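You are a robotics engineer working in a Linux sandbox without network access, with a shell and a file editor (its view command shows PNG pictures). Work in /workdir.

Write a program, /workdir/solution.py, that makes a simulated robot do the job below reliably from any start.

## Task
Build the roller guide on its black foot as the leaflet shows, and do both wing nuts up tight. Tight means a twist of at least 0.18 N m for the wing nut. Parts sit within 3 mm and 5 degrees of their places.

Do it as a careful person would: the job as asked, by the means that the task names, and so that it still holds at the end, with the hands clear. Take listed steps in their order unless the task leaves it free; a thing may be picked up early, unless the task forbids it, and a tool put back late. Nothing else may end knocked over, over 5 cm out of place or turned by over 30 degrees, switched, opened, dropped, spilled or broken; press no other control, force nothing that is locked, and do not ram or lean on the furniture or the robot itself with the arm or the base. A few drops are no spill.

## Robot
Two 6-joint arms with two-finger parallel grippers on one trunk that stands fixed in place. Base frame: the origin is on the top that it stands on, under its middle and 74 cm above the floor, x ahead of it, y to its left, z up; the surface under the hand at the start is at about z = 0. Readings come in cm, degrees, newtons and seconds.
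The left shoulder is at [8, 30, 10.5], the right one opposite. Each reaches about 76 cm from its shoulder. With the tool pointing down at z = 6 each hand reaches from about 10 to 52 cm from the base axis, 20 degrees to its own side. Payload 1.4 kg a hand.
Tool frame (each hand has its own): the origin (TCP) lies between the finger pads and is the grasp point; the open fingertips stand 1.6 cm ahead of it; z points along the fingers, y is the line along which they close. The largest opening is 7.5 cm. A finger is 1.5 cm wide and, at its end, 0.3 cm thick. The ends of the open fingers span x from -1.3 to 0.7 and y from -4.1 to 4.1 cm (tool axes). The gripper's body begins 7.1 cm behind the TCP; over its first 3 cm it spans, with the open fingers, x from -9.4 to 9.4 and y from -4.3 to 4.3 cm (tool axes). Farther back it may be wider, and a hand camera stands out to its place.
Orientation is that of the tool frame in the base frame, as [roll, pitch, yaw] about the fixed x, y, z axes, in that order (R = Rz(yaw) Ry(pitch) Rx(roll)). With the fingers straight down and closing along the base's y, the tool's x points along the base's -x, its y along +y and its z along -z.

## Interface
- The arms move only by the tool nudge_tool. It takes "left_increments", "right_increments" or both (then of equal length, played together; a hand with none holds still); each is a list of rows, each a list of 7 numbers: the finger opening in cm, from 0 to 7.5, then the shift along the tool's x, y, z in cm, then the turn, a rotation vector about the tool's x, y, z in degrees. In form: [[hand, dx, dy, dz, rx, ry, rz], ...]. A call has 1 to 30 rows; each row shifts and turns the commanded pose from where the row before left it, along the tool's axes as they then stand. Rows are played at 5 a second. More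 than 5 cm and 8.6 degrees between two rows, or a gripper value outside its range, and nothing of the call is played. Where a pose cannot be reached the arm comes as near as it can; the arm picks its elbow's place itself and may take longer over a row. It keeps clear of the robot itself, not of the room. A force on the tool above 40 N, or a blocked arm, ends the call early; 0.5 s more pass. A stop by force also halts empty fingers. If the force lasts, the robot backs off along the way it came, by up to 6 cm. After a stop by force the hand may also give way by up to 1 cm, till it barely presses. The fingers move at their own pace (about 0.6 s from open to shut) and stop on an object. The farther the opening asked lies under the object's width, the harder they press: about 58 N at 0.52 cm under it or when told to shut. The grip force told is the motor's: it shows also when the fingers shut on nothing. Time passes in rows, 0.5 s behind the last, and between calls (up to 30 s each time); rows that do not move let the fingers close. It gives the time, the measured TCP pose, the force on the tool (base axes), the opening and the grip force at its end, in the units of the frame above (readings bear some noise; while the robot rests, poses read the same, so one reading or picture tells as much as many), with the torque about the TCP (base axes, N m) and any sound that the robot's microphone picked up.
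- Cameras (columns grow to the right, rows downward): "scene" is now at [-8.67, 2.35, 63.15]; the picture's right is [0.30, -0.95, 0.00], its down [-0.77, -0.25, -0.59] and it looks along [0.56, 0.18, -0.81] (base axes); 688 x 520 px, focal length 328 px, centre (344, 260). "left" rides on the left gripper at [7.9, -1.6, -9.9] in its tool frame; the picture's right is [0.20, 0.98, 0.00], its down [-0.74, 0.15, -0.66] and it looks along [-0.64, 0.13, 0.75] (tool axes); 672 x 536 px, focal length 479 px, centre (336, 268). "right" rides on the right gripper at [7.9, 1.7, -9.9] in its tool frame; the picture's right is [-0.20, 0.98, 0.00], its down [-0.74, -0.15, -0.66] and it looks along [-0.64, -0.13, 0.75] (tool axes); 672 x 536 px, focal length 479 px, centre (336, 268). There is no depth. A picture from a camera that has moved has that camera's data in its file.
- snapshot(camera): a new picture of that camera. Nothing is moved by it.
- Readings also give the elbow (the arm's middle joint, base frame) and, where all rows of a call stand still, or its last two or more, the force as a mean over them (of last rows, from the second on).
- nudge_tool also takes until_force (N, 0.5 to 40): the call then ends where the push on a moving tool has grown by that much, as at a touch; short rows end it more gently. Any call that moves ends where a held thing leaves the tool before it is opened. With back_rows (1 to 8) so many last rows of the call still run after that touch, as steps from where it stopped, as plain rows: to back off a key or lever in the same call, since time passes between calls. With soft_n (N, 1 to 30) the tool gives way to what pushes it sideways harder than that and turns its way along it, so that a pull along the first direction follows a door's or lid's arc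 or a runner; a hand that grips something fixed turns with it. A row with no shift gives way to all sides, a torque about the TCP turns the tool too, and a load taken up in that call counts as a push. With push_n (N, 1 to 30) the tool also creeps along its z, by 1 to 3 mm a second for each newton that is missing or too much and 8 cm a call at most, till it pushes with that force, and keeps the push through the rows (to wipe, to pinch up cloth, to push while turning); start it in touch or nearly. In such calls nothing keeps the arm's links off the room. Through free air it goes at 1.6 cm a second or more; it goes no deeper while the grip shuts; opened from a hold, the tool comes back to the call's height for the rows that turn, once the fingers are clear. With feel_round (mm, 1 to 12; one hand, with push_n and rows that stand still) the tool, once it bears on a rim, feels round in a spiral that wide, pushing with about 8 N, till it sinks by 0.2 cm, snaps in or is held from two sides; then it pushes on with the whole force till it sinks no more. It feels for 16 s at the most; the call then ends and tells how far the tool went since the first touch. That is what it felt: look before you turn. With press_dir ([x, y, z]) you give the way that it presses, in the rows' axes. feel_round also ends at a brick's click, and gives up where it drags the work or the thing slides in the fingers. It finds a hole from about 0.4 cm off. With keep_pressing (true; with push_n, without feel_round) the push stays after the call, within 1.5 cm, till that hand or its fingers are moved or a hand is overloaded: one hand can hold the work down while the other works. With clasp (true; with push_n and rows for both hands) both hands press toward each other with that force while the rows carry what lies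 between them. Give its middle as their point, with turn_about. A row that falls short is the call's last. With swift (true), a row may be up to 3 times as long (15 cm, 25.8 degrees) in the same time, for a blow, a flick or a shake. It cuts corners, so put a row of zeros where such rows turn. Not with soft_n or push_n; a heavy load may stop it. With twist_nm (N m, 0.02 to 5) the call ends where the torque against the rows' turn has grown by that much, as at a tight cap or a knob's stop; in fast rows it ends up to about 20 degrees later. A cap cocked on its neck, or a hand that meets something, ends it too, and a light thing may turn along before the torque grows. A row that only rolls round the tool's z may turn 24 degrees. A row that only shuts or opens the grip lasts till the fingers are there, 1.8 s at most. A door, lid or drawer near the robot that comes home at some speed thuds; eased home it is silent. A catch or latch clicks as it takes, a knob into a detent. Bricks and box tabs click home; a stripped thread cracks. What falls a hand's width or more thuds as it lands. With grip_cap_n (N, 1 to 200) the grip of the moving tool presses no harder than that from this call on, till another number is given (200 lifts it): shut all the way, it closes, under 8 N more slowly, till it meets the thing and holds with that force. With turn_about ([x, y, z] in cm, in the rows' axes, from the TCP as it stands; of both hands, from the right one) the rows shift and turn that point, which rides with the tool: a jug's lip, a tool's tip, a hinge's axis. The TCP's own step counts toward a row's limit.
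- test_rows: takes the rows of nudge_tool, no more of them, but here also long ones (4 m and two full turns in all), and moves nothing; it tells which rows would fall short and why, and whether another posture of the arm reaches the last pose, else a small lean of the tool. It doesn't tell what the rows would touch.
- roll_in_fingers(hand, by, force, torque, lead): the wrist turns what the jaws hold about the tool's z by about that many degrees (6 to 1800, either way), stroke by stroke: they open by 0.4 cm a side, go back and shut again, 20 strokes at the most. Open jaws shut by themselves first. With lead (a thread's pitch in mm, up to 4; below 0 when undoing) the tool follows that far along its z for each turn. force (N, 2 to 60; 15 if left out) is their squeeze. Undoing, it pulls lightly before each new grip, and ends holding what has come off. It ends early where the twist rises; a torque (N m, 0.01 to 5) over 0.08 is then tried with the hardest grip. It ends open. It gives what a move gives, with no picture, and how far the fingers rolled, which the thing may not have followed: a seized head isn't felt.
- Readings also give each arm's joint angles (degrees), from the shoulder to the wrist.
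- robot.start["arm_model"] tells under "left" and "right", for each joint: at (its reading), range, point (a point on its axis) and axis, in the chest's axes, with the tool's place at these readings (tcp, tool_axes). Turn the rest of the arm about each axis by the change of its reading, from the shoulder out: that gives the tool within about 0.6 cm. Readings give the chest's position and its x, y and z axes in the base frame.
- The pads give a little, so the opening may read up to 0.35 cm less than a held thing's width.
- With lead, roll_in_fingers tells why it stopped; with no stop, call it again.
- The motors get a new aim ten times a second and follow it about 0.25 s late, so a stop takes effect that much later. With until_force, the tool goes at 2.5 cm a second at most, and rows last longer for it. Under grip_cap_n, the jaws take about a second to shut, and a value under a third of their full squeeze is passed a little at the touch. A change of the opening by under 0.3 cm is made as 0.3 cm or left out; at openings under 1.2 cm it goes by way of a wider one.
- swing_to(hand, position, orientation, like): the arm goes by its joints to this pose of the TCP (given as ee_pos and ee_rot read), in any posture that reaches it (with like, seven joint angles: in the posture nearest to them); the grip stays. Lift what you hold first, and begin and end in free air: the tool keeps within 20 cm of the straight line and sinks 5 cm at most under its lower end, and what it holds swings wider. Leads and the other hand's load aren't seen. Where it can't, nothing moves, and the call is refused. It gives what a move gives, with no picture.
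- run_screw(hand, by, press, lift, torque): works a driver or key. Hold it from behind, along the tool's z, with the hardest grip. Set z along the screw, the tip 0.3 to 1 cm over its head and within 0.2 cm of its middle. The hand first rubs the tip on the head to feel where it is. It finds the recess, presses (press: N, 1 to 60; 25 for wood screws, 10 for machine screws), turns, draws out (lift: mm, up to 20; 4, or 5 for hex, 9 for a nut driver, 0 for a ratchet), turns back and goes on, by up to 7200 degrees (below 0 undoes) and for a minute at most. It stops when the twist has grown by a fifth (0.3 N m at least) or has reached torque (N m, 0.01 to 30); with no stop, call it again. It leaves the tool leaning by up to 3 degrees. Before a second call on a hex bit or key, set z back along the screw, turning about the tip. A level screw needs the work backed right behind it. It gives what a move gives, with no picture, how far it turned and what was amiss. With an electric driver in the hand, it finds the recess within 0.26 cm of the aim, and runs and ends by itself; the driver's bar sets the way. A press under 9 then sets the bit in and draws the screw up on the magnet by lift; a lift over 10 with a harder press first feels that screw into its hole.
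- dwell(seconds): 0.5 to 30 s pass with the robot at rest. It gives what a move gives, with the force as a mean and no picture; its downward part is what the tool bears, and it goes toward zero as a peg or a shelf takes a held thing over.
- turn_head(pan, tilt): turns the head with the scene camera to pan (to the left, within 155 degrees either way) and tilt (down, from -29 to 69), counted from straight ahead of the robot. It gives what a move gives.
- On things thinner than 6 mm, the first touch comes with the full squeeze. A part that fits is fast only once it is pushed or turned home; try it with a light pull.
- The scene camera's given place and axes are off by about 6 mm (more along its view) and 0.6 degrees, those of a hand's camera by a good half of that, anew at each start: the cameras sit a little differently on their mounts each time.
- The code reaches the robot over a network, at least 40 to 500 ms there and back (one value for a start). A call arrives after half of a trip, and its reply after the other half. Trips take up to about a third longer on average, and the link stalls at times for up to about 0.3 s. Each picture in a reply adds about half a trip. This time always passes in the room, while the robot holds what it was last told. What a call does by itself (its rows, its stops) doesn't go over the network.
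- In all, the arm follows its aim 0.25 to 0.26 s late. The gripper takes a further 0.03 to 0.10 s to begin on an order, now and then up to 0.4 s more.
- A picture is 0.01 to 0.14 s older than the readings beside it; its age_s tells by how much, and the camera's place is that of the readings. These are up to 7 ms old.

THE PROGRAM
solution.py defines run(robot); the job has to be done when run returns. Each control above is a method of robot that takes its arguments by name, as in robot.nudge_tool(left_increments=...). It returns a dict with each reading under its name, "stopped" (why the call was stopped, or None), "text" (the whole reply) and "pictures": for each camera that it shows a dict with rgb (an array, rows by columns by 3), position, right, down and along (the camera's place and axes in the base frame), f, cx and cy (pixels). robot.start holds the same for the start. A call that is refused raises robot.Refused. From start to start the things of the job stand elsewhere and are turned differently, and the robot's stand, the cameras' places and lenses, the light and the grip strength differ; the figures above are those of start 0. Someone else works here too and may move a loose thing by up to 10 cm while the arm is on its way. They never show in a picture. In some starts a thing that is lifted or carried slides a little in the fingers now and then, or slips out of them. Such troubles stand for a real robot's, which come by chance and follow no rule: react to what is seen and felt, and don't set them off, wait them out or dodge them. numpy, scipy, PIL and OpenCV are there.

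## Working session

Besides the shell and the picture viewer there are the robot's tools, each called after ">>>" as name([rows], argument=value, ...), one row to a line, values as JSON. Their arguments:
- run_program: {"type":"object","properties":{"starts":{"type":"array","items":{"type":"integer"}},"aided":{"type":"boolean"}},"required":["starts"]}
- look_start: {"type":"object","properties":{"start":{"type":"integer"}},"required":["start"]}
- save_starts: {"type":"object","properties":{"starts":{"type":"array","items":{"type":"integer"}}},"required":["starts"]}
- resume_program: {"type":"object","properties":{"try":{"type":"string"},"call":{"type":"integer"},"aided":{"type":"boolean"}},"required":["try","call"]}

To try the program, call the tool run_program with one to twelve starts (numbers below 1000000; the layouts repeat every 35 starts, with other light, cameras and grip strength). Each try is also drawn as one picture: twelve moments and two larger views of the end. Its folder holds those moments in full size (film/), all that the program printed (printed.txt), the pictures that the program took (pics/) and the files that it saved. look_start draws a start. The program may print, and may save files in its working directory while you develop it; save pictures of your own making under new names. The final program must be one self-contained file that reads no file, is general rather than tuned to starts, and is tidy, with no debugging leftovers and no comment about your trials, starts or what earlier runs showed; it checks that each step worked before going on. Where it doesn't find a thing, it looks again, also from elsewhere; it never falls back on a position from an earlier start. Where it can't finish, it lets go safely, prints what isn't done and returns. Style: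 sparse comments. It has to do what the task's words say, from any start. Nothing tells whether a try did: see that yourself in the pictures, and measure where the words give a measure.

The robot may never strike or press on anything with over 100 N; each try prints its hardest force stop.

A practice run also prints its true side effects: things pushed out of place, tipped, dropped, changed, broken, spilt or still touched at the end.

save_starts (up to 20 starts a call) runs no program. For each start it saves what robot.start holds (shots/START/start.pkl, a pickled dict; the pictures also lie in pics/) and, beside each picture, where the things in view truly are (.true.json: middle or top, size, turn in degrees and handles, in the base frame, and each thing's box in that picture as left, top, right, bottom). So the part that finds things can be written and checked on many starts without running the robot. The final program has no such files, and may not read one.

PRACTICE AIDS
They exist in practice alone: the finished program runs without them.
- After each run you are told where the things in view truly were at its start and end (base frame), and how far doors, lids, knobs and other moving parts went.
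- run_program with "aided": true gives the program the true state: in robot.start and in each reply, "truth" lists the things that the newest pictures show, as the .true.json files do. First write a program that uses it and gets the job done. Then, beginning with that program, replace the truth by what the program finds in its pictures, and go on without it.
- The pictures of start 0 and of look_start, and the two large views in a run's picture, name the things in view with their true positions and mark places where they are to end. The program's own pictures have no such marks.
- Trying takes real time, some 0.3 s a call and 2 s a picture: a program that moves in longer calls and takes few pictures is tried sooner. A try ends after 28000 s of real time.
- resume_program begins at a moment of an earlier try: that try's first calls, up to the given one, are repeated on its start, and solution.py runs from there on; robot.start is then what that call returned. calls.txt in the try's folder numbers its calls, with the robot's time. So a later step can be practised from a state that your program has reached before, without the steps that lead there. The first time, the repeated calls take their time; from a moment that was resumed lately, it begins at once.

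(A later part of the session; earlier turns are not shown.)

```bash
cd /workdir/dev/src; cat c_belief.py d_arm.py
```

```text
# ---------------------------------------------------------------- estimation

class Belief:
    """Mean and covariance of all that is estimated."""

    def __init__(self):
        self.mean, self.cov, self.spare = np.zeros(0), np.zeros((0, 0)), []

    def add(self, sigmas):
        n = len(self.mean)
        self.mean = np.pad(self.mean, (0, len(sigmas)))
        self.cov = np.pad(self.cov, (0, len(sigmas)))
        part = slice(n, len(self.mean))
        self.loosen(part, sigmas)
        return part

    def loosen(self, part, sigmas):
        self.cov[part, part] += np.diag(np.square(sigmas))

    def fade(self, part, kept, sigmas):
        """Keep a share of a part and make up the rest with fresh noise."""
        kept = np.ones(len(sigmas)) * kept
        self.mean[part] *= kept
        self.cov[part] *= kept[:, None]
        self.cov[:, part] *= kept
        self.loosen(part, np.sqrt(1 - kept ** 2) * sigmas)

    def linearised(self, pose_of):
        """A pose that depends on the state, and its derivative."""
        n = len(self.mean)
        poses = pose_of(self.mean + np.vstack([np.zeros(n), 1e-5 * np.eye(n)]))
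        return poses[0], gap(poses[1:], poses[0]).T / 1e-5

    def spread(self, pose_of):
        pose, H = self.linearised(pose_of)
        return pose, H @ self.cov @ H.T

    def update(self, pose_of, fit):
        prior = self.mean
        for _ in range(3):
            pose, H = self.linearised(pose_of)
            PH = self.cov @ H.T
            gain = PH @ np.linalg.inv(np.eye(6) + fit.information @ H @ PH)
            miss = H @ (self.mean - prior) - gap(pose, fit.pose)
            self.mean = prior + gain @ (fit.pull + fit.information @ miss)
        self.cov = self.cov - gain @ fit.information @ PH.T
        self.cov = (self.cov + self.cov.T) / 2

    def redefine(self, part, pose_of):
        """Let a part stand for the error of another pose; gives that pose."""
        pose, H = self.linearised(pose_of)
        G = np.eye(len(self.mean))
        G[part] = H
        self.cov = G @ self.cov @ G.T
        self.mean[part] = 0
        return pose


class Body:
    """A thing with its pose in the frame of its holder: the table (None), an arm or another thing."""

    def __init__(self, belief, kind, pose, sigmas, holder=None, trust=0.0):
        self.belief, self.kind, self.trust = belief, kind, trust
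        self.failures, self.turned, self.tight = 0, 0.0, False
        self.width = self.seat = None
        self.part = belief.spare.pop() if belief.spare else belief.add(np.zeros(6))
        self.reset(pose, sigmas, holder)

    @property
    def shape(self):
        return SHAPES[self.kind]

    def local(self, state=None):
        state = self.belief.mean if state is None else state
        return self.origin @ small(state[..., self.part])

    def pose(self, state=None):
        return self.holder.pose(state) @ self.local(state) if self.holder else self.local(state)

    def middle(self):
        return apply(self.pose(), self.shape.middle[None])[0]

    def hand_to(self, holder):
        self.origin = self.belief.redefine(self.part, lambda state: inverse(holder.pose(state)) @ self.pose(state)
                                           if holder else self.pose(state))
        self.holder = holder

    def reframe(self, change):
        """Describe the same thing in another frame in which it looks alike."""
        self.origin = self.belief.redefine(self.part, lambda state: self.local(state) @ change)

    def reset(self, pose, sigmas, holder=None):
        self.origin, self.holder = pose, holder
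        self.belief.fade(self.part, 0, np.zeros(6))
        self.loosen(sigmas)

    def noise(self, sigmas):
        """The covariance of shifts and turns that are told in the holder's axes, one by one or as rows."""
        local = self.local()
        pivot = frame(PAD if isinstance(self.holder, Kinematics) else local[:3, 3])
        rows = np.diag(sigmas) if np.ndim(sigmas) == 1 else sigmas
        root = gap(pivot @ small(1e-3 * rows) @ inverse(pivot) @ local, local) / 1e-3
        return root.T @ root

    def loosen(self, sigmas):
        self.belief.cov[self.part, self.part] += self.noise(sigmas)


def slack(across, up=0.01, tilt=0.1, yaw=0.0):
    """Uncertainty of a standing thing, with the angles in degrees."""
    return np.array([across, across, up, tilt * DEG, tilt * DEG, yaw * DEG])


# ---------------------------------------------------------------- pictures

SEARCH_TOLERANCES = (7.0, 3.5, 1.8)


def sample(image, pixels):
    flat = np.asarray(pixels, np.float32).reshape(len(pixels), -1, 2)
    values = cv2.remap(image, flat, None, cv2.INTER_LINEAR, borderMode=cv2.BORDER_REPLICATE)
    return values.reshape(pixels.shape[:-1] + image.shape[2:])


class Picture:
    def __init__(self, data):
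        axes = np.array([data["right"], data["down"], data["along"]]).T
        self.pose = frame(data["position"], turn(turn_vector(axes)))
        self.focal, self.centre = data["f"], np.array([data["cx"], data["cy"]]) - 0.5
        self.rgb = np.asarray(data["rgb"], np.float32)[..., :3]
        self.size = np.array(self.rgb.shape[1::-1])
        smooth = cv2.GaussianBlur(self.rgb, (0, 0), 0.8)
        self.slopes = [cv2.Sobel(smooth, -1, dx, 1 - dx, ksize=1, scale=0.5) for dx in (1, 0)]
        level = cv2.GaussianBlur(smooth.mean(2), (0, 0), 3)
        self.faint = 1.0 + 0.008 * level
        log = np.log(smooth + 6)
        self.colour = np.dstack([log[..., 0] - log[..., 1], log[..., 2] - log[..., 1], log[..., 1]])
        self.wood = self.wood_colour()
        self.edge_maps, self.tints = {}, {}

    def wood_colour(self):
        """Log colour (red and blue over green, and green) of the table in this light."""
        pixels = np.mgrid[:self.size[0]:4, :self.size[1]:4].reshape(2, -1).T
        colours = self.colour[pixels[:, 1], pixels[:, 0]]
        red, blue, light = colours.T
        woody = (red - blue > 0.1) & (red < 0.22) & (blue > -0.3) & (light > 4.3)
        near = norm(self.on_plane(pixels, 0) - (25, 0, 0)) < 40
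        for chosen in (woody & near, woody):
            if chosen.sum() > 300:
                return np.median(colours[chosen], 0)
        return np.array([0.08, -0.15, 5.1])

    def tint(self, name):
        """How well each pixel has a colour, from 0 to 1."""
        if name in self.tints:
            return self.tints[name]
        red, blue, light = np.moveaxis(self.colour - self.wood, -1, 0)
        margins = {"orange": lambda: np.minimum(red - 0.19, -blue - 0.05),
                   "gold": lambda: np.minimum(-blue - 0.13, 0.27 - red),
                   "blue": lambda: blue - red - 0.5,
                   "black": lambda: np.minimum(0.5 - blue + red, np.minimum(-light - 0.3, blue) / 2),
                   "grey": lambda: np.minimum(0.55 - blue + red, np.minimum(0.16 - red, blue + 0.18))}
        return self.tints.setdefault(name, np.clip(0.5 + 10 * margins[name](), 0, 1).astype(np.float32))

    def edge_map(self, tolerance):
        """Nearness to an edge, for eight directions of its normal."""
        if tolerance not in self.edge_maps:
            gx, gy = self.slopes
            xx, yy, xy = (gx * gx).sum(2), (gy * gy).sum(2), (gx * gy).sum(2)
            strength = np.sqrt(np.hypot(xx - yy, 2 * xy)) / self.faint
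            angle = np.arctan2(2 * xy, xx - yy) / 2
            u, v = np.meshgrid(*map(np.arange, self.size))
            here, step = np.dstack([u, v]), np.dstack([np.cos(angle), np.sin(angle)])
            crest = (strength > 1.2) & (strength >= np.maximum(sample(strength, here + step),
                                                               sample(strength, here - step)))
            maps = []
            for k in range(8):
                edges = crest & (np.abs(wrap(angle - k * np.pi / 8, np.pi)) < 0.3)
                maps.append(cv2.distanceTransform((~edges).astype(np.uint8), cv2.DIST_L2, 3))
            for t in SEARCH_TOLERANCES:
                near = np.exp(-np.square(np.minimum(maps, 50) / t))
                self.edge_maps[t] = near - 0.5 * near.mean(0)
        return self.edge_maps[tolerance]

    def on_plane(self, pixels, height):
        """Where rays meet a level plane, going by the camera's given pose."""
        rays = self.rays(pixels) @ self.pose[:3, :3].T
        return self.pose[:3, 3] + rays * (height - self.pose[2, 3]) / np.minimum(rays[..., 2:], -0.01)

    def project(self, points):
        """Pixels of points in the camera's frame."""
        return self.centre + self.focal * points[..., :2] / np.maximum(points[..., 2:], 0.5)

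    def rays(self, pixels):
        flat = (np.asarray(pixels) - self.centre) / self.focal
        return np.concatenate([flat, np.ones_like(flat[..., :1])], -1)

    def inside(self, pixels, margin=3):
        return np.all((pixels > margin) & (pixels < self.size - 1 - margin), -1)

    def contrast(self, pixels, normals):
        """Strength of an edge across each normal, 1 being just noticeable."""
        gx, gy = (sample(slope, pixels) for slope in self.slopes)
        nx, ny = normals[..., :1], normals[..., 1:]
        across, along = norm(gx * nx + gy * ny), norm(gy * nx - gx * ny)
        return np.maximum(across - 0.8 * along, 0) / sample(self.faint, pixels)

    def find_edges(self, outline, reach, tint=None):
        """Distance along each normal to the likeliest edge, and its strength. At a border the tint should end."""
        steps, normals = np.arange(-reach - 1, reach + 1.01, 0.5), outline.normals[:, None]
        lines = outline.pixels[:, None] + normals * steps[:, None]
        strength = sum(self.contrast(lines + k * normals[..., ::-1] * (1, -1), normals) for k in (-1, 0, 1)) / 3
        a, b, c = strength[:, :-2], strength[:, 1:-1], strength[:, 2:]
        merit = np.sqrt(b) * np.exp(-(steps[1:-1] / reach) ** 2) * (b > a) * (b >= c)
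        if tint is not None:
            drop = sample(tint, lines - 2 * normals) - sample(tint, lines + 2 * normals)
            merit *= 1 + 4 * outline.border[:, None] * drop[:, 1:-1].clip(0)
        best = np.arange(len(lines)), merit.argmax(1)
        a, b, c = a[best], b[best], c[best]
        distance = steps[1:-1][best[1]] + 0.25 * (a - c) / np.minimum(a - 2 * b + c, -1e-6)
        return distance.clip(-reach - 1, reach + 1), b * (merit[best] > 0)


class Outline:
    """What the camera can see of a shape at a pose in the camera's frame."""

    def __init__(self, picture, shape, pose, screens):
        self.picture = picture
        points, spans, outward, plain, border = shape.outline(inverse(pose)[:3, 3])
        seen = apply(pose, points)
        pixels = picture.project(seen)
        along = picture.project(apply(pose, points + 0.01 * spans)) - pixels
        weights = 100 * norm(along) * plain
        shown = picture.inside(pixels) & (seen[:, 2] > 2)
        for solid, to_solid in screens:
            shown[shown] = ~solid.hides(apply(to_solid, seen[shown]), to_solid[:3, 3], 0.03)
        self.share = weights[shown].sum() / max(weights.sum(), 1e-9)
        normals = unit(along)[:, ::-1] * (1, -1)
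        out = picture.project(apply(pose, points + 0.01 * outward)) - pixels
        normals *= np.where((normals * out).sum(1) < 0, -1, 1)[:, None]
        self.points, self.spans, self.pixels = points[shown], spans[shown], pixels[shown]
        self.normals, self.weights, self.border = normals[shown], weights[shown], border[shown]
        self.length = self.weights.sum()

    def offsets(self, poses):
        moved = self.picture.project(apply(poses, self.points)) - self.pixels
        return (moved * self.normals).sum(-1)

    def agreement(self):
        distance, strength = self.picture.find_edges(self, 2.0)
        hit = np.exp(-(distance / 1.6) ** 2) * np.clip(strength - 0.3, 0, 1)
        return hit @ self.weights / self.length


def search(picture, shape, expected, cov, tint, rng, count=4000):
    """The likeliest poses, with their merits, among those that a covariance allows."""
    outline = Outline(picture, shape, expected, [])
    if outline.length < 30:
        return []
    chosen = np.searchsorted(np.cumsum(outline.weights), (np.arange(64) + 0.5) / 64 * outline.length)
    points, spans = outline.points[chosen], outline.spans[chosen]
    inner = shape.skin[rng.integers(len(shape.skin), size=16)]
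    values, vectors = np.linalg.eigh(cov)
    root = vectors * np.sqrt(values.clip(0))
    J = outline.offsets(expected @ small(1e-3 * root.T)).T[chosen] / 1e-3
    _, motions, basis = np.linalg.svd(J / 8, full_matrices=False)
    root = root @ basis.T
    tries = 1.4 * rng.standard_normal((count, 6)) * (motions > 1)
    for tolerance in SEARCH_TOLERANCES:
        poses = expected @ small(tries @ root.T)
        pixels = picture.project(apply(poses, points))
        along = picture.project(apply(poses, points + spans)) - pixels
        bins = np.round(np.arctan2(along[..., 0], -along[..., 1]) / np.pi * 8).astype(int) % 8
        u, v = np.moveaxis(pixels.round().clip(0, picture.size - 1).astype(int), -1, 0)
        edges = np.where(picture.inside(pixels), picture.edge_map(tolerance)[bins, v, u], 0.2).mean(1)
        colour = sample(tint, picture.project(apply(poses, inner))).mean(1)
        merits = edges * (0.3 + np.minimum(colour, 0.7)) - 0.004 * (tries ** 2).sum(1)
        order = np.argsort(-merits)
        best = []
        while len(order) and len(best) < 16:
            best.append(order[0])
            order = order[norm((tries[order] - tries[order[0]]) * motions) > tolerance]
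        jitter = np.minimum(0.6 * tolerance / (motions + 1e-6), 0.7) * (motions > 0.5)
        tries = np.repeat(tries[best], count // 64, 0)
        tries += jitter * rng.standard_normal(tries.shape)
    return [(merits[i], poses[i]) for i in best[:3]]


class Fit:
    """A shape's pose in the camera's frame, drawn from a guess toward the picture's edges."""

    def __init__(self, picture, shape, expected, cov, screens, guess=None, tint=None, reaches=(5, 3, 2)):
        shift = np.zeros(6) if guess is None else gap(guess, expected)
        self.pose, self.score, self.length, self.share, self.surprise = expected, 0.0, 0.0, 0.0, 0.0
        steps = small(1e-4 * np.eye(6))
        for reach in reaches:
            pose = expected @ small(shift)
            outline = Outline(picture, shape, pose, screens)
            if outline.length < 30:
                return
            distance, strength = picture.find_edges(outline, reach, tint)
            trust = outline.weights * np.clip(strength / 2 - 0.25, 0, 1)
            trust *= min(1 / 6, 120 / outline.length) / max(0.7, reach / 4) ** 2
            # A seventh unknown lets the whole outline swell, as blur and glare make it do.
            J = np.c_[outline.offsets(pose @ steps).T / 1e-4, np.ones(len(trust))]
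            wanted = distance + J[:, :6] @ shift
            wide = np.diag(np.full(7, 0.3 ** 2))
            wide[:6, :6] = cov
            answer = np.r_[shift, 0]
            for scale in (reach / 1.5, reach / 2.5, reach / 3.5):
                weights = trust / (1 + ((wanted - J @ answer) / scale) ** 2)
                info = J.T @ (J * weights[:, None])
                answer = wide @ np.linalg.solve(np.eye(7) + info @ wide, J.T @ (weights * wanted))
            shift = answer[:6]
        self.pose = expected @ small(shift)
        self.information = info[:6, :6] - np.outer(info[6, :6], info[6, :6]) / (info[6, 6] + 0.3 ** -2)
        self.pull = J[:, :6].T @ (weights * (wanted - J @ answer))
        self.surprise = np.sqrt(max(shift @ self.pull, 0))
        outline = Outline(picture, shape, self.pose, screens)
        self.length, self.share = outline.length, outline.share
        self.score = outline.agreement() if outline.length >= 30 else 0.0


# ---------------------------------------------------------------- arms

JOINT_AXES = (2, 1, 1, 1, 0, 2)
FRICTION_LAG = np.array([0.3, 0.62, 0.65, 0.62, 0.58, 0.42]) * DEG
BACKLASH = np.array([0.07, 0.04, 0.04, 0.06, 0.06, 0.08]) * DEG
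STIFFNESS = np.array([8000, 8000, 8000, 1000, 1000, 1000])  # N cm for each radian
MOUNT_ERROR = np.array([0.25, 0.25, 0.4, 0.35 * DEG, 0.35 * DEG, 0.35 * DEG])


def link_errors():
    sigmas = np.tile([0.03, 0.03, 0.03, 0.1 * DEG, 0.1 * DEG, 0.1 * DEG], (6, 1))
    sigmas[0] = 1.0, 1.0, 0.7, 0.4 * DEG, 0.4 * DEG, 0
    sigmas[range(6), np.add(JOINT_AXES, 3)] = np.array([1.0, 1.0, 1.5, 3.0, 1.5, 4.0]) * DEG
    return sigmas.ravel()


class Kinematics:
    """One arm, its joints counted from the upright stretched posture, and its estimated errors."""

    def __init__(self, start, name, belief):
        self.name, self.belief, self.shyness = name, belief, 0.5
        model = start["arm_model"][name]
        used = [i for i, axis in enumerate(model["axis"]) if any(axis)]
        chest = np.array(start["chest position"])
        points, axes = np.array(model["point"])[used] + chest, np.array(model["axis"])[used]
        tool = frame(model["tcp"] + chest, turn(turn_vector(np.array(model["tool_axes"]).T)))
        points[4] = points[5] = points[4] + axes[4] * ((points[5] - points[4]) @ axes[4])
        self.base = points[0]
        shoulder = points[1] - points[0]
        lengths = norm(np.diff(points, axis=0))[1:]
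        self.links = np.array([self.base, (norm(shoulder[:2]), 0, shoulder[2]), *np.outer(lengths, Z),
                               -apply(inverse(tool), points[4:5])[0]])
        now = self.joints(tool)
        signs = np.sign([T[:3, k] @ axis for T, k, axis in zip(self.chain(now), JOINT_AXES, axes)])
        ends = (np.array(model["range"])[used].T - np.array(model["at"])[used]) * DEG * signs + now
        self.low, self.high = ends.min(0), ends.max(0)
        self.low[4], self.high[4] = -78 * DEG, 78 * DEG
        self.errors = belief.add(link_errors())
        self.sag = belief.add(np.array([0.3, 0.4, 0.3, 0.3]) * DEG)
        self.lash = belief.add(BACKLASH)
        self.mount = belief.add(MOUNT_ERROR)
        self.nominal_mount = inverse(self.read_pose(start)) @ Picture(start["pictures"][name]).pose

    def read_pose(self, reply):
        turned = Rotation.from_euler("xyz", reply[self.name + "_ee_rot"], degrees=True)
        return frame(reply[self.name + "_ee_pos"], turned.as_matrix())

    def chain(self, q, errors=None):
        """Poses of the six joints and of the tool."""
        poses, T = [], np.eye(4)
        for i, axis in enumerate(JOINT_AXES):
            T = T @ frame(self.links[i])
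            if errors is not None:
                T = T @ errors[..., i, :, :]
            T = T @ hinge(axis, q[..., i])
            poses.append(T)
        return poses + [T @ frame(self.links[6])]

    def nominal(self, q):
        return self.chain(q)[-1]

    def true(self, q, state=None):
        state = self.belief.mean if state is None else state
        upper, fore, wrist = np.moveaxis(np.cumsum(q[..., 1:4], -1), -1, 0)
        loads = np.stack([np.sin(upper) + np.sin(fore), np.sin(fore) + 0.3 * np.sin(wrist),
                          np.sin(wrist) * np.cos(q[..., 4]), np.cos(wrist) * np.sin(q[..., 4])], -1)
        bent = np.pad(state[..., self.sag] * loads, [(0, 0)] * (max(q.ndim, state.ndim) - 1) + [(1, 1)])
        errors = small(state[..., self.errors].reshape(state.shape[:-1] + (6, 6)))
        return self.chain(q + bent + state[..., self.lash], errors)[-1]

    def camera_mount(self, state=None):
        state = self.belief.mean if state is None else state
        return self.nominal_mount @ small(state[..., self.mount])

    def joints(self, T):
        """Joint angles for a nominal tool pose; the elbow is straight where it is out of reach."""
        R = T[..., :3, :3]
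        wrist = T[..., :3, 3] - R @ self.links[6] - self.base
        azimuth = np.arctan2(wrist[..., 1], wrist[..., 0])
        M = hinge(2, -azimuth)[..., :3, :3] @ R
        slope = np.arctan2(M[..., 0, 2], M[..., 2, 2]) % (2 * np.pi)
        a, b, c = self.links[2:5, 2]
        out = norm(wrist[..., :2]) - self.links[1, 0] - c * np.sin(slope)
        up = wrist[..., 2] - self.links[1, 2] - c * np.cos(slope)
        elbow = np.arccos(np.clip((out ** 2 + up ** 2 - a * a - b * b) / (2 * a * b), -1, 1))
        shoulder = np.arctan2(out, up) - np.arctan2(b * np.sin(elbow), a + b * np.cos(elbow))
        return np.stack([azimuth, shoulder, elbow, slope - shoulder - elbow,
                         np.arcsin(np.clip(-M[..., 1, 2], -1, 1)),
                         np.arctan2(M[..., 1, 0], M[..., 1, 1])], -1)

    def reach(self, T, rounds=3):
        """Joint readings at which the tool truly has this pose."""
        q = self.joints(T)
        for _ in range(rounds):
            q = self.joints(T @ inverse(self.true(q)) @ self.nominal(q))
        return q

    def room(self, q):
        """Angle left to the nearest end of a joint's range, a stretched elbow counting as one."""
        low = np.maximum(self.low, np.where(np.arange(6) == 2, 10 * DEG, -np.inf))
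        return np.minimum(q - low, self.high - q).min(-1)

    def rates(self, q, points):
        """Where points of the tool are, and how they move with each joint."""
        places = apply(self.true(q + np.vstack([np.zeros(6), 1e-4 * np.eye(6)])), points)
        return places[0], np.moveaxis(places[1:] - places[0], 0, -1) / 1e-4

    def lowered(self, q, points, height):
        """The posture in which the shoulder alone has brought points of the tool to a height."""
        q = q.copy()
        for _ in range(2):
            places, rates = self.rates(q, points)
            q[1] += (height - places[:, 2].mean()) / rates[:, 2, 1].mean()
        return q
```

```bash
cd /workdir/dev/src; cat e_motion.py f_view.py g_space.py
```

```text
class Arm(Kinematics):
    """Moves one arm, keeping track of its measured joints (q) and its commanded ones (aim)."""

    def __init__(self, robot, name, belief):
        super().__init__(robot.start, name, belief)
        self.robot, self.grip = robot, OPEN
        self.load = self.aim = self.commanded = None
        self.q = self.joints(self.read_pose(robot.start))
        self.note(robot.start)

    def note(self, reply):
        before, self.q = self.q, self.joints(self.read_pose(reply))
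        self.belief.fade(self.lash, np.exp(-np.abs(self.q - before) / (3 * DEG)), BACKLASH)
        self.opening = reply[self.name + "_width"]
        self.force = np.array(reply.get(self.name + "_mean force", reply[self.name + "_contact_force"]))
        self.torque = np.array(reply[self.name + "_wrist_torque"])
        self.angles = reply[self.name + "_joint angles"]
        self.stopped = reply["stopped"] or next((key for key in reply if "out of reach" in key), None)

    def pose(self, state=None):
        return self.true(self.q, state)

    def swing(self, q):
        T = self.nominal(q)
        turned = Rotation.from_matrix(T[:3, :3]).as_euler("xyz", degrees=True)
        self.note(self.robot.swing_to(hand=self.name, position=T[:3, 3].tolist(),
                                      orientation=turned.tolist(), like=list(self.angles)))
        self.aim, self.commanded = None if self.stopped else q, T

    def relax(self):
        """Command the present posture, so that the arm pushes on nothing."""
        if self.aim is None:
            self.swing(self.q)
        else:
            self.play([self.q])

    def play(self, aims, grip=None, **options):
        """Play a row for each aim, and more where a step is too long. False if it was stopped."""
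        if self.aim is None:
            self.swing(self.q)
            self.aim = self.joints(self.commanded)
        self.grip = self.grip if grip is None else grip
        steps = [self.aim]
        for aim in aims:
            step = gap(self.nominal(aim), self.nominal(steps[-1]))
            count = int(max(norm(step[:3]) / 4.6, norm(step[3:]) / (8.2 * DEG))) + 1
            steps += list(np.linspace(steps[-1], aim, count + 1)[1:])
        rows, units = [], np.repeat([1, DEG], 3)
        for pose in self.nominal(np.array(steps[1:])):
            # The robot takes two decimals; what is rounded off goes into the next row.
            rows.append(np.r_[self.grip, gap(pose, self.commanded) / units].round(2))
            self.commanded = self.commanded @ small(rows[-1][1:] * units)
        for chunk in np.array_split(rows, (len(rows) + 29) // 30):
            self.note(self.robot.nudge_tool(**{self.name + "_increments": chunk.tolist()}, **options))
            if self.stopped:
                self.aim = None
                return False
        self.aim = steps[-1]
        return True

    def set_grip(self, grip, **options):
        return self.play([self.q if self.aim is None else self.aim], grip, **options)

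    def lead(self, path):
        """The aims that make the joints run along a path in spite of their friction."""
        earlier = np.vstack([self.q] * 3 + [path])[:len(path)]
        return path + FRICTION_LAG * np.tanh((path - earlier) / (0.2 * DEG))

    def paced(self, path, pace):
        """A path cut into rows of at most so many cm, easing in and out."""
        poses = self.nominal(np.vstack([self.q, path]))
        steps = gap(poses[1:], poses[:-1])
        times = np.r_[0, np.cumsum(np.maximum(norm(steps[:, :3]) / pace, norm(steps[:, 3:]) / (7 * DEG)) + 1e-9)]
        speeds = np.ones(int(times[-1]) + 3)
        speeds[[0, -2, -1]] = 0.5, 0.6, 0.25
        marks = np.cumsum(speeds) / speeds.sum() * times[-1]
        return np.stack([np.interp(marks, times, joint) for joint in np.vstack([self.q, path]).T], 1)

    def follow(self, path, pace=3.5, **options):
        return self.play(self.lead(self.paced(path, pace)), **options)

    def line(self, *poses):
        """The joint path that takes the tool straight from pose to pose."""
        points = []
        for a, b in zip((self.pose(), *poses), poses):
            points.append(a @ small(np.outer(np.linspace(0, 1, 9)[1:], gap(b, a))))
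        return self.reach(np.concatenate(points))

    def edge_to(self, q, ways=np.array([1, 1, 1, -1, 1, 1])):
        """Bring joints to their places with a run-up, each its own way, so that their lag is known."""
        run_up, lead = ways * DEG, ways * FRICTION_LAG
        return self.play([q - run_up - lead] * 2 + [q - share * run_up + lead for share in (0.6, 0.3, 0.1, 0)])

    def aim_at(self, points, goals, tolerance):
        """Work the wrist till the shoulder alone would bring points of the tool down on their goals."""
        used = slice(3, 5 if len(points) == 1 else 6)
        for attempt in range(8):
            places, rates = self.rates(self.lowered(self.q, points, goals[0, 2]), points)
            both = np.concatenate([rates, (goals - places)[..., None]], -1)
            both = (both - both[:, :, 1:2] * both[:, 2:] / both[:, 2:, 1:2])[:, :2]
            rates, miss = both[..., :6], both[..., 6]
            say('   aim', miss.ravel() * 10)
            if norm(miss).max() < tolerance * (1 + attempt / 8):
                break
            step = np.zeros(6)
            step[used] = np.linalg.lstsq(np.vstack(rates)[:, used], miss.ravel(), rcond=None)[0]
            step[np.abs(step) * np.linalg.norm(rates, axis=1).max(0) < 0.6 * tolerance] = 0
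            self.edge_to(self.q + step.clip(-4 * DEG, 4 * DEG), np.sign(step))

    def pushing(self, path, point, force):
        """How far the aims must lie beyond a path for a point of the tool to press down with a force."""
        heights = apply(self.true(path[:, None] + np.vstack([np.zeros(6), 1e-4 * np.eye(6)])), point[None])[..., 0, 2]
        return -force * (heights[:, 1:] - heights[:, :1]) / 1e-4 / STIFFNESS


# ---------------------------------------------------------------- seeing

TINTS = {"foot": "black", "axle": "grey", "washer": "gold", "bush": "orange", "roller": "orange",
         "spacer": "grey", "rail": "grey", "nut": "grey", "stand": "blue", "board": "blue", "tray": "blue",
         "jaws": "black", "leaflet": "grey"}
PLATE = box((-9.6, 1.0), (-6.8, 6.8), (-9.3, -6.6))


class View(Picture):
    """A hand camera's picture, with the arm's posture."""

    def __init__(self, data, arm, opening):
        super().__init__(data)
        self.arm, self.opening = arm, opening
        self.q = arm.joints(self.pose @ inverse(arm.nominal_mount))

    def camera(self, state=None):
        return self.arm.true(self.q, state) @ self.arm.camera_mount(state)

    def relative(self, body):
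        """The body's pose in the camera's frame, as a function of the state."""
        if body.holder is self.arm:
            return lambda state: inverse(self.arm.camera_mount(state)) @ body.local(state)
        return lambda state: inverse(self.camera(state)) @ body.pose(state)

    def jaw(self, side, state=None):
        return inverse(self.arm.camera_mount(state)) @ frame(side * self.opening / 2 * Y)

    def gripper(self):
        """The gripper's solids, each with the camera's pose in its frame."""
        return [(PLATE, self.arm.camera_mount())] + [(solid, inverse(self.jaw(side)))
                                                     for side in FINGERS for solid in FINGERS[side]]

    def screens(self, body, bodies):
        """The solids that may hide a body."""
        if body.kind == "jaws":
            return []
        screens, state = self.gripper(), self.arm.belief.mean
        middle = apply(self.relative(body)(state), body.shape.middle[None])[0]
        to_camera = inverse(self.camera())
        for other in bodies:
            if other is not body:
                pose = self.relative(other)(state) if other.holder is self.arm else to_camera @ other.pose()
                centre = apply(pose, other.shape.middle[None])[0]
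                nearest = middle * np.clip(centre @ middle / (middle @ middle), 0, 1)
                if norm(centre - nearest) < body.shape.radius + other.shape.radius:
                    screens += [(solid, inverse(pose)) for solid in other.shape.solids]
        return screens

    def measure(self, body, bodies, drift=np.zeros(6)):
        """The best fit of a body around its expected pose, from which it may have drifted."""
        expected, cov = body.belief.spread(self.relative(body))
        cov = cov + body.noise(drift)
        screens = self.screens(body, bodies)
        outline = Outline(self, body.shape, expected, [])
        guesses = [expected]
        if outline.length > 30:
            J = outline.offsets(expected @ small(1e-4 * np.eye(6))).T / 1e-4
            if np.average(((J @ cov) * J).sum(1), weights=outline.weights) > 2.0 ** 2:
                guesses += self.candidates(body, expected, cov)
        fits = [Fit(self, body.shape, expected, cov, screens, guess, self.tint(TINTS[body.kind])) for guess in guesses]
        return max(fits, key=lambda fit: fit.score * min(1, fit.length / 150) - 0.004 * fit.surprise ** 2)

    def candidates(self, body, expected, cov):
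        rng, tint = np.random.default_rng(0), self.tint(TINTS[body.kind])
        yaws, count = [0.0], 4000
        if cov[5, 5] > (25 * DEG) ** 2:
            yaws, count = np.arange(-90, 90, 15) * DEG, 1500
            narrow = np.diag([1, 1, 1, 1, 1, 6 * DEG / np.sqrt(cov[5, 5])])
            cov = narrow @ cov @ narrow
        found = []
        for yaw in yaws:
            back = np.kron(np.eye(2), turn(-yaw * Z))
            found += search(self, body.shape, expected @ hinge(2, yaw), back @ cov @ back.T, tint, rng, count)
        return [pose for _, pose in sorted(found, key=lambda entry: -entry[0])[:4]]


# ---------------------------------------------------------------- room to move

HAND = [box((-10.0, 1.2), (-5.2, 5.2), (-12.5, -6.7)), rod(3.6, -20, -9, -4.45, sides=12)]
CAMERA = Solid(list(itertools.product((-1.9, 1.9), (-1.9, 1.9), (-3.0, 0.4))))
STALK = box((0, 7.9), (-2.8, 2.8), (-13.5, -10.0))
ARM_BASE = [box((-3.8, 3.8), (-10, 10), (0, 0.5)), rod(4, 0, 10.5, sides=12)]
POLE = [rod(5.5, 0, 0.8, sides=12), Solid(circle(3.3, 0, sides=12), circle(3.3, 50, -16, sides=12))]
TRUNK = POLE[0].skin(1.5)
COLUMN = np.vstack([solid.skin(1.5) for solid in ARM_BASE + [rod(4.5, 10, 40, sides=12)]])
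BACKDROP = np.vstack([Solid(leaflet(0), [(18, y, 0) for y in (-21.4, 21.4)]).skin(1.2),
                      np.mgrid[17:18, -80:81:3, 0:52:3].reshape(3, -1).T])
PAD = np.array([0.05, 0, 1.2])
SNUG = 0.8
# The robot keeps balls on the hand (x, y, z, radius) off capsules on itself (two ends, radius).
GUARD_BALLS = np.array([(x, side * y, z, radius) for side in (-1, 1) for x, y, z, radius in (
    (-0.1, 3.8, 0.5, 1.8), (0.2, 5.6, -5.1, 1.8), (-3.6, 2.3, -4.8, 4.9), (-8.2, 5.3, -6.2, 2.3))]
    + [(-2.6, 0, -10, 5.3), (-4.6, 0, -8.4, 6.2), (-4.4, 0, -18.4, 4.8)])
GUARD_POLE = [((3, 0, 2.8), (-12.7, 0, 39.3), 1.3), ((-0.6, 0, 0), (-0.6, 0, -1), 5.5)]
GUARD_BASE = [((-0.2, 0, -6.4), (-0.2, 0, 4.3), 4.9), ((0.4, -7.6, -3.4), (0.4, 7.6, -3.4), 3.2)]
GUARD_UPPER_ARM = [((-0.7, 0, -1.4), (-0.1, 0, 1.5), 3.6), ((-0.1, 0, 1.5), (-4.2, 0, 25.7), 3.7)]


def finger_corners(opening):
    return np.vstack([solid.corners + side * opening / 2 * Y for side in FINGERS for solid in FINGERS[side]]
                     + [(0, side * opening / 2, 1.6) for side in FINGERS])


def hand_corners(arm, opening):
    return np.vstack([finger_corners(opening), apply(arm.nominal_mount, CAMERA.corners)]
                     + [solid.corners for solid in HAND])


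def limbs(arm, q):
    """Middles of balls, 5 cm in radius, that cover the upper arm and then the forearm and wrist."""
    chain = arm.chain(q)
    shoulder, elbow, wrist, knuckle = (T[..., None, :3, 3] for T in chain[1:5])
    shares = np.linspace(0, 1, 7)[:, None]
    return np.concatenate([shoulder + shares * (elbow - shoulder), elbow + shares * (wrist - elbow), knuckle,
                           apply(chain[4], -6 * X[None])], -2)


def arm_clouds(arm, q, opening):
    """Clouds of points whose hulls cover an arm from its base plate to its finger tips."""
    tool, balls = arm.true(q), limbs(arm, q)
    ball = 5 * unit(np.array(list(itertools.product((-1, 0, 1), repeat=3))))
    hand = [solid.corners + side * opening / 2 * Y for side in FINGERS for solid in FINGERS[side]]
    hand += [solid.corners for solid in HAND + [STALK]] + [apply(arm.nominal_mount, CAMERA.corners)]
    return ([solid.corners + arm.base * (1, 1, 0) for solid in ARM_BASE] + [apply(tool, points) for points in hand]
            + [np.vstack([a + ball, b + ball]) for a, b in zip(balls, balls[1:])])


def self_gap(arm, q):
    """For each posture, how far the arm is from where the robot would stop it as too near to itself."""
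    def nearest(points, radii, capsules):
        gaps = []
        for a, b, radius in capsules:
            span, off = np.subtract(b, a), points - a
            gaps.append(norm(off - np.clip(off @ span / (span @ span), 0, 1)[..., None] * span) - radius - radii)
        return np.min(gaps, (0, -1))

    chain, camera = arm.chain(q), arm.nominal_mount[:3, 3] * (1.1, 1.2, 1.08)
    balls = np.concatenate([apply(chain[6], np.vstack([GUARD_BALLS[:, :3], camera])),
                            apply(chain[4], np.array([(-7.7, 0, 1.9)]))], -2)
    radii = np.r_[GUARD_BALLS[:, 3], 2.2, 3.3]
    return np.min([nearest(balls, radii, GUARD_POLE), nearest(limbs(arm, q)[..., 7:14, :], 4.5, GUARD_POLE),
                   nearest(balls - arm.base, radii, GUARD_BASE), nearest(balls - arm.base * (1, -1, 1), radii, GUARD_BASE),
                   nearest(apply(inverse(chain[1]), balls), radii, GUARD_UPPER_ARM)], 0) - arm.shyness


def hand_distance(arm, points, opening):
    """Distance from the hand to points in the tool's frame; the fingers may come nearer than the rest."""
    mirrored = points.copy()
    mirrored[..., 1] = np.abs(points[..., 1]) - opening / 2
    return np.min([solid.distance(mirrored) + 0.65 for solid in FINGERS[1]]
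                  + [solid.distance(points) for solid in HAND + [STALK]]
                  + [CAMERA.distance(apply(inverse(arm.nominal_mount), points))], 0)


def clearance(arm, q, opening, obstacles):
    """For each posture, the least gap between the arm and the table, itself or the obstacles' points."""
    tools, balls, corners = arm.true(q), limbs(arm, q)[:, 4:], hand_corners(arm, opening)
    gaps = np.min([apply(tools, corners[corners[:, 2] < -4])[..., 2].min(1), balls[..., 2].min(1) - 6,
                   self_gap(arm, q)], 0)
    tall = KDTree(obstacles[obstacles[:, 2] > 4])
    for k, tool in enumerate(tools):
        points = apply(inverse(tool), obstacles)
        points = points[norm(points - (-2, 0, -9)) < 17]
        gaps[k] = hand_distance(arm, points, opening).min(initial=gaps[k])
        gaps[k] = min(gaps[k], tall.query(balls[k])[0].min() - 5)
    return gaps


def route(arm, start, goal, opening, obstacles, height=8.0):
    """A joint path to a posture that rises over all that stands on the table."""
    t = np.linspace(0, 1, 41)[1:, None]
    across = np.clip((t - 0.15) / 0.7, 0, 1)
    bump = np.sin(np.pi / 2 * np.clip(np.minimum(t, 1 - t) / 0.25, 0, 1))
    straight = start + (goal - start) * across ** 2 * (3 - 2 * across)
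    corners = hand_corners(arm, opening)
    if arm.load:
        corners = np.vstack([corners, apply(arm.load.local(), arm.load.shape.corners)])
    ends = np.array([start, goal])
    places, room = arm.true(ends)[:, :2, 3], clearance(arm, ends, opening, obstacles)
    best, best_margin = straight, -np.inf
    detours = itertools.product((0, 4, 8, 13, 20, 30, 45), (0, 20, 45))
    for lift, fold in sorted(detours, key=lambda detour: detour[0] + 1.2 * detour[1]):
        path = straight + bump * DEG * np.array([0, -lift - 0.8 * fold, fold, -0.5 * fold, 0, 0])
        path = path.clip(np.minimum(arm.low + DEG, ends.min(0)), np.maximum(arm.high - DEG, ends.max(0)))
        tools = arm.true(path)
        away = norm(tools[:, None, :2, 3] - places)
        wrists = apply(inverse(arm.chain(path)[0]) @ arm.chain(path)[4], np.zeros((1, 3)))[..., 0]
        margin = (apply(tools, corners)[..., 2].min(1) - np.minimum(height, 2.5 * away.min(1))).min()
        margin -= 99 * (wrists.min() < 5)
        if margin > best_margin:
            wanted = np.minimum(1.5, (room - 0.3 + 0.2 * away).min(1))
            margin = min(margin, (clearance(arm, path[::2], opening, obstacles) - wanted[::2]).min())
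        if margin > best_margin:
            best, best_margin = path, margin
        if margin >= 0:
            break
    return best, best_margin
```

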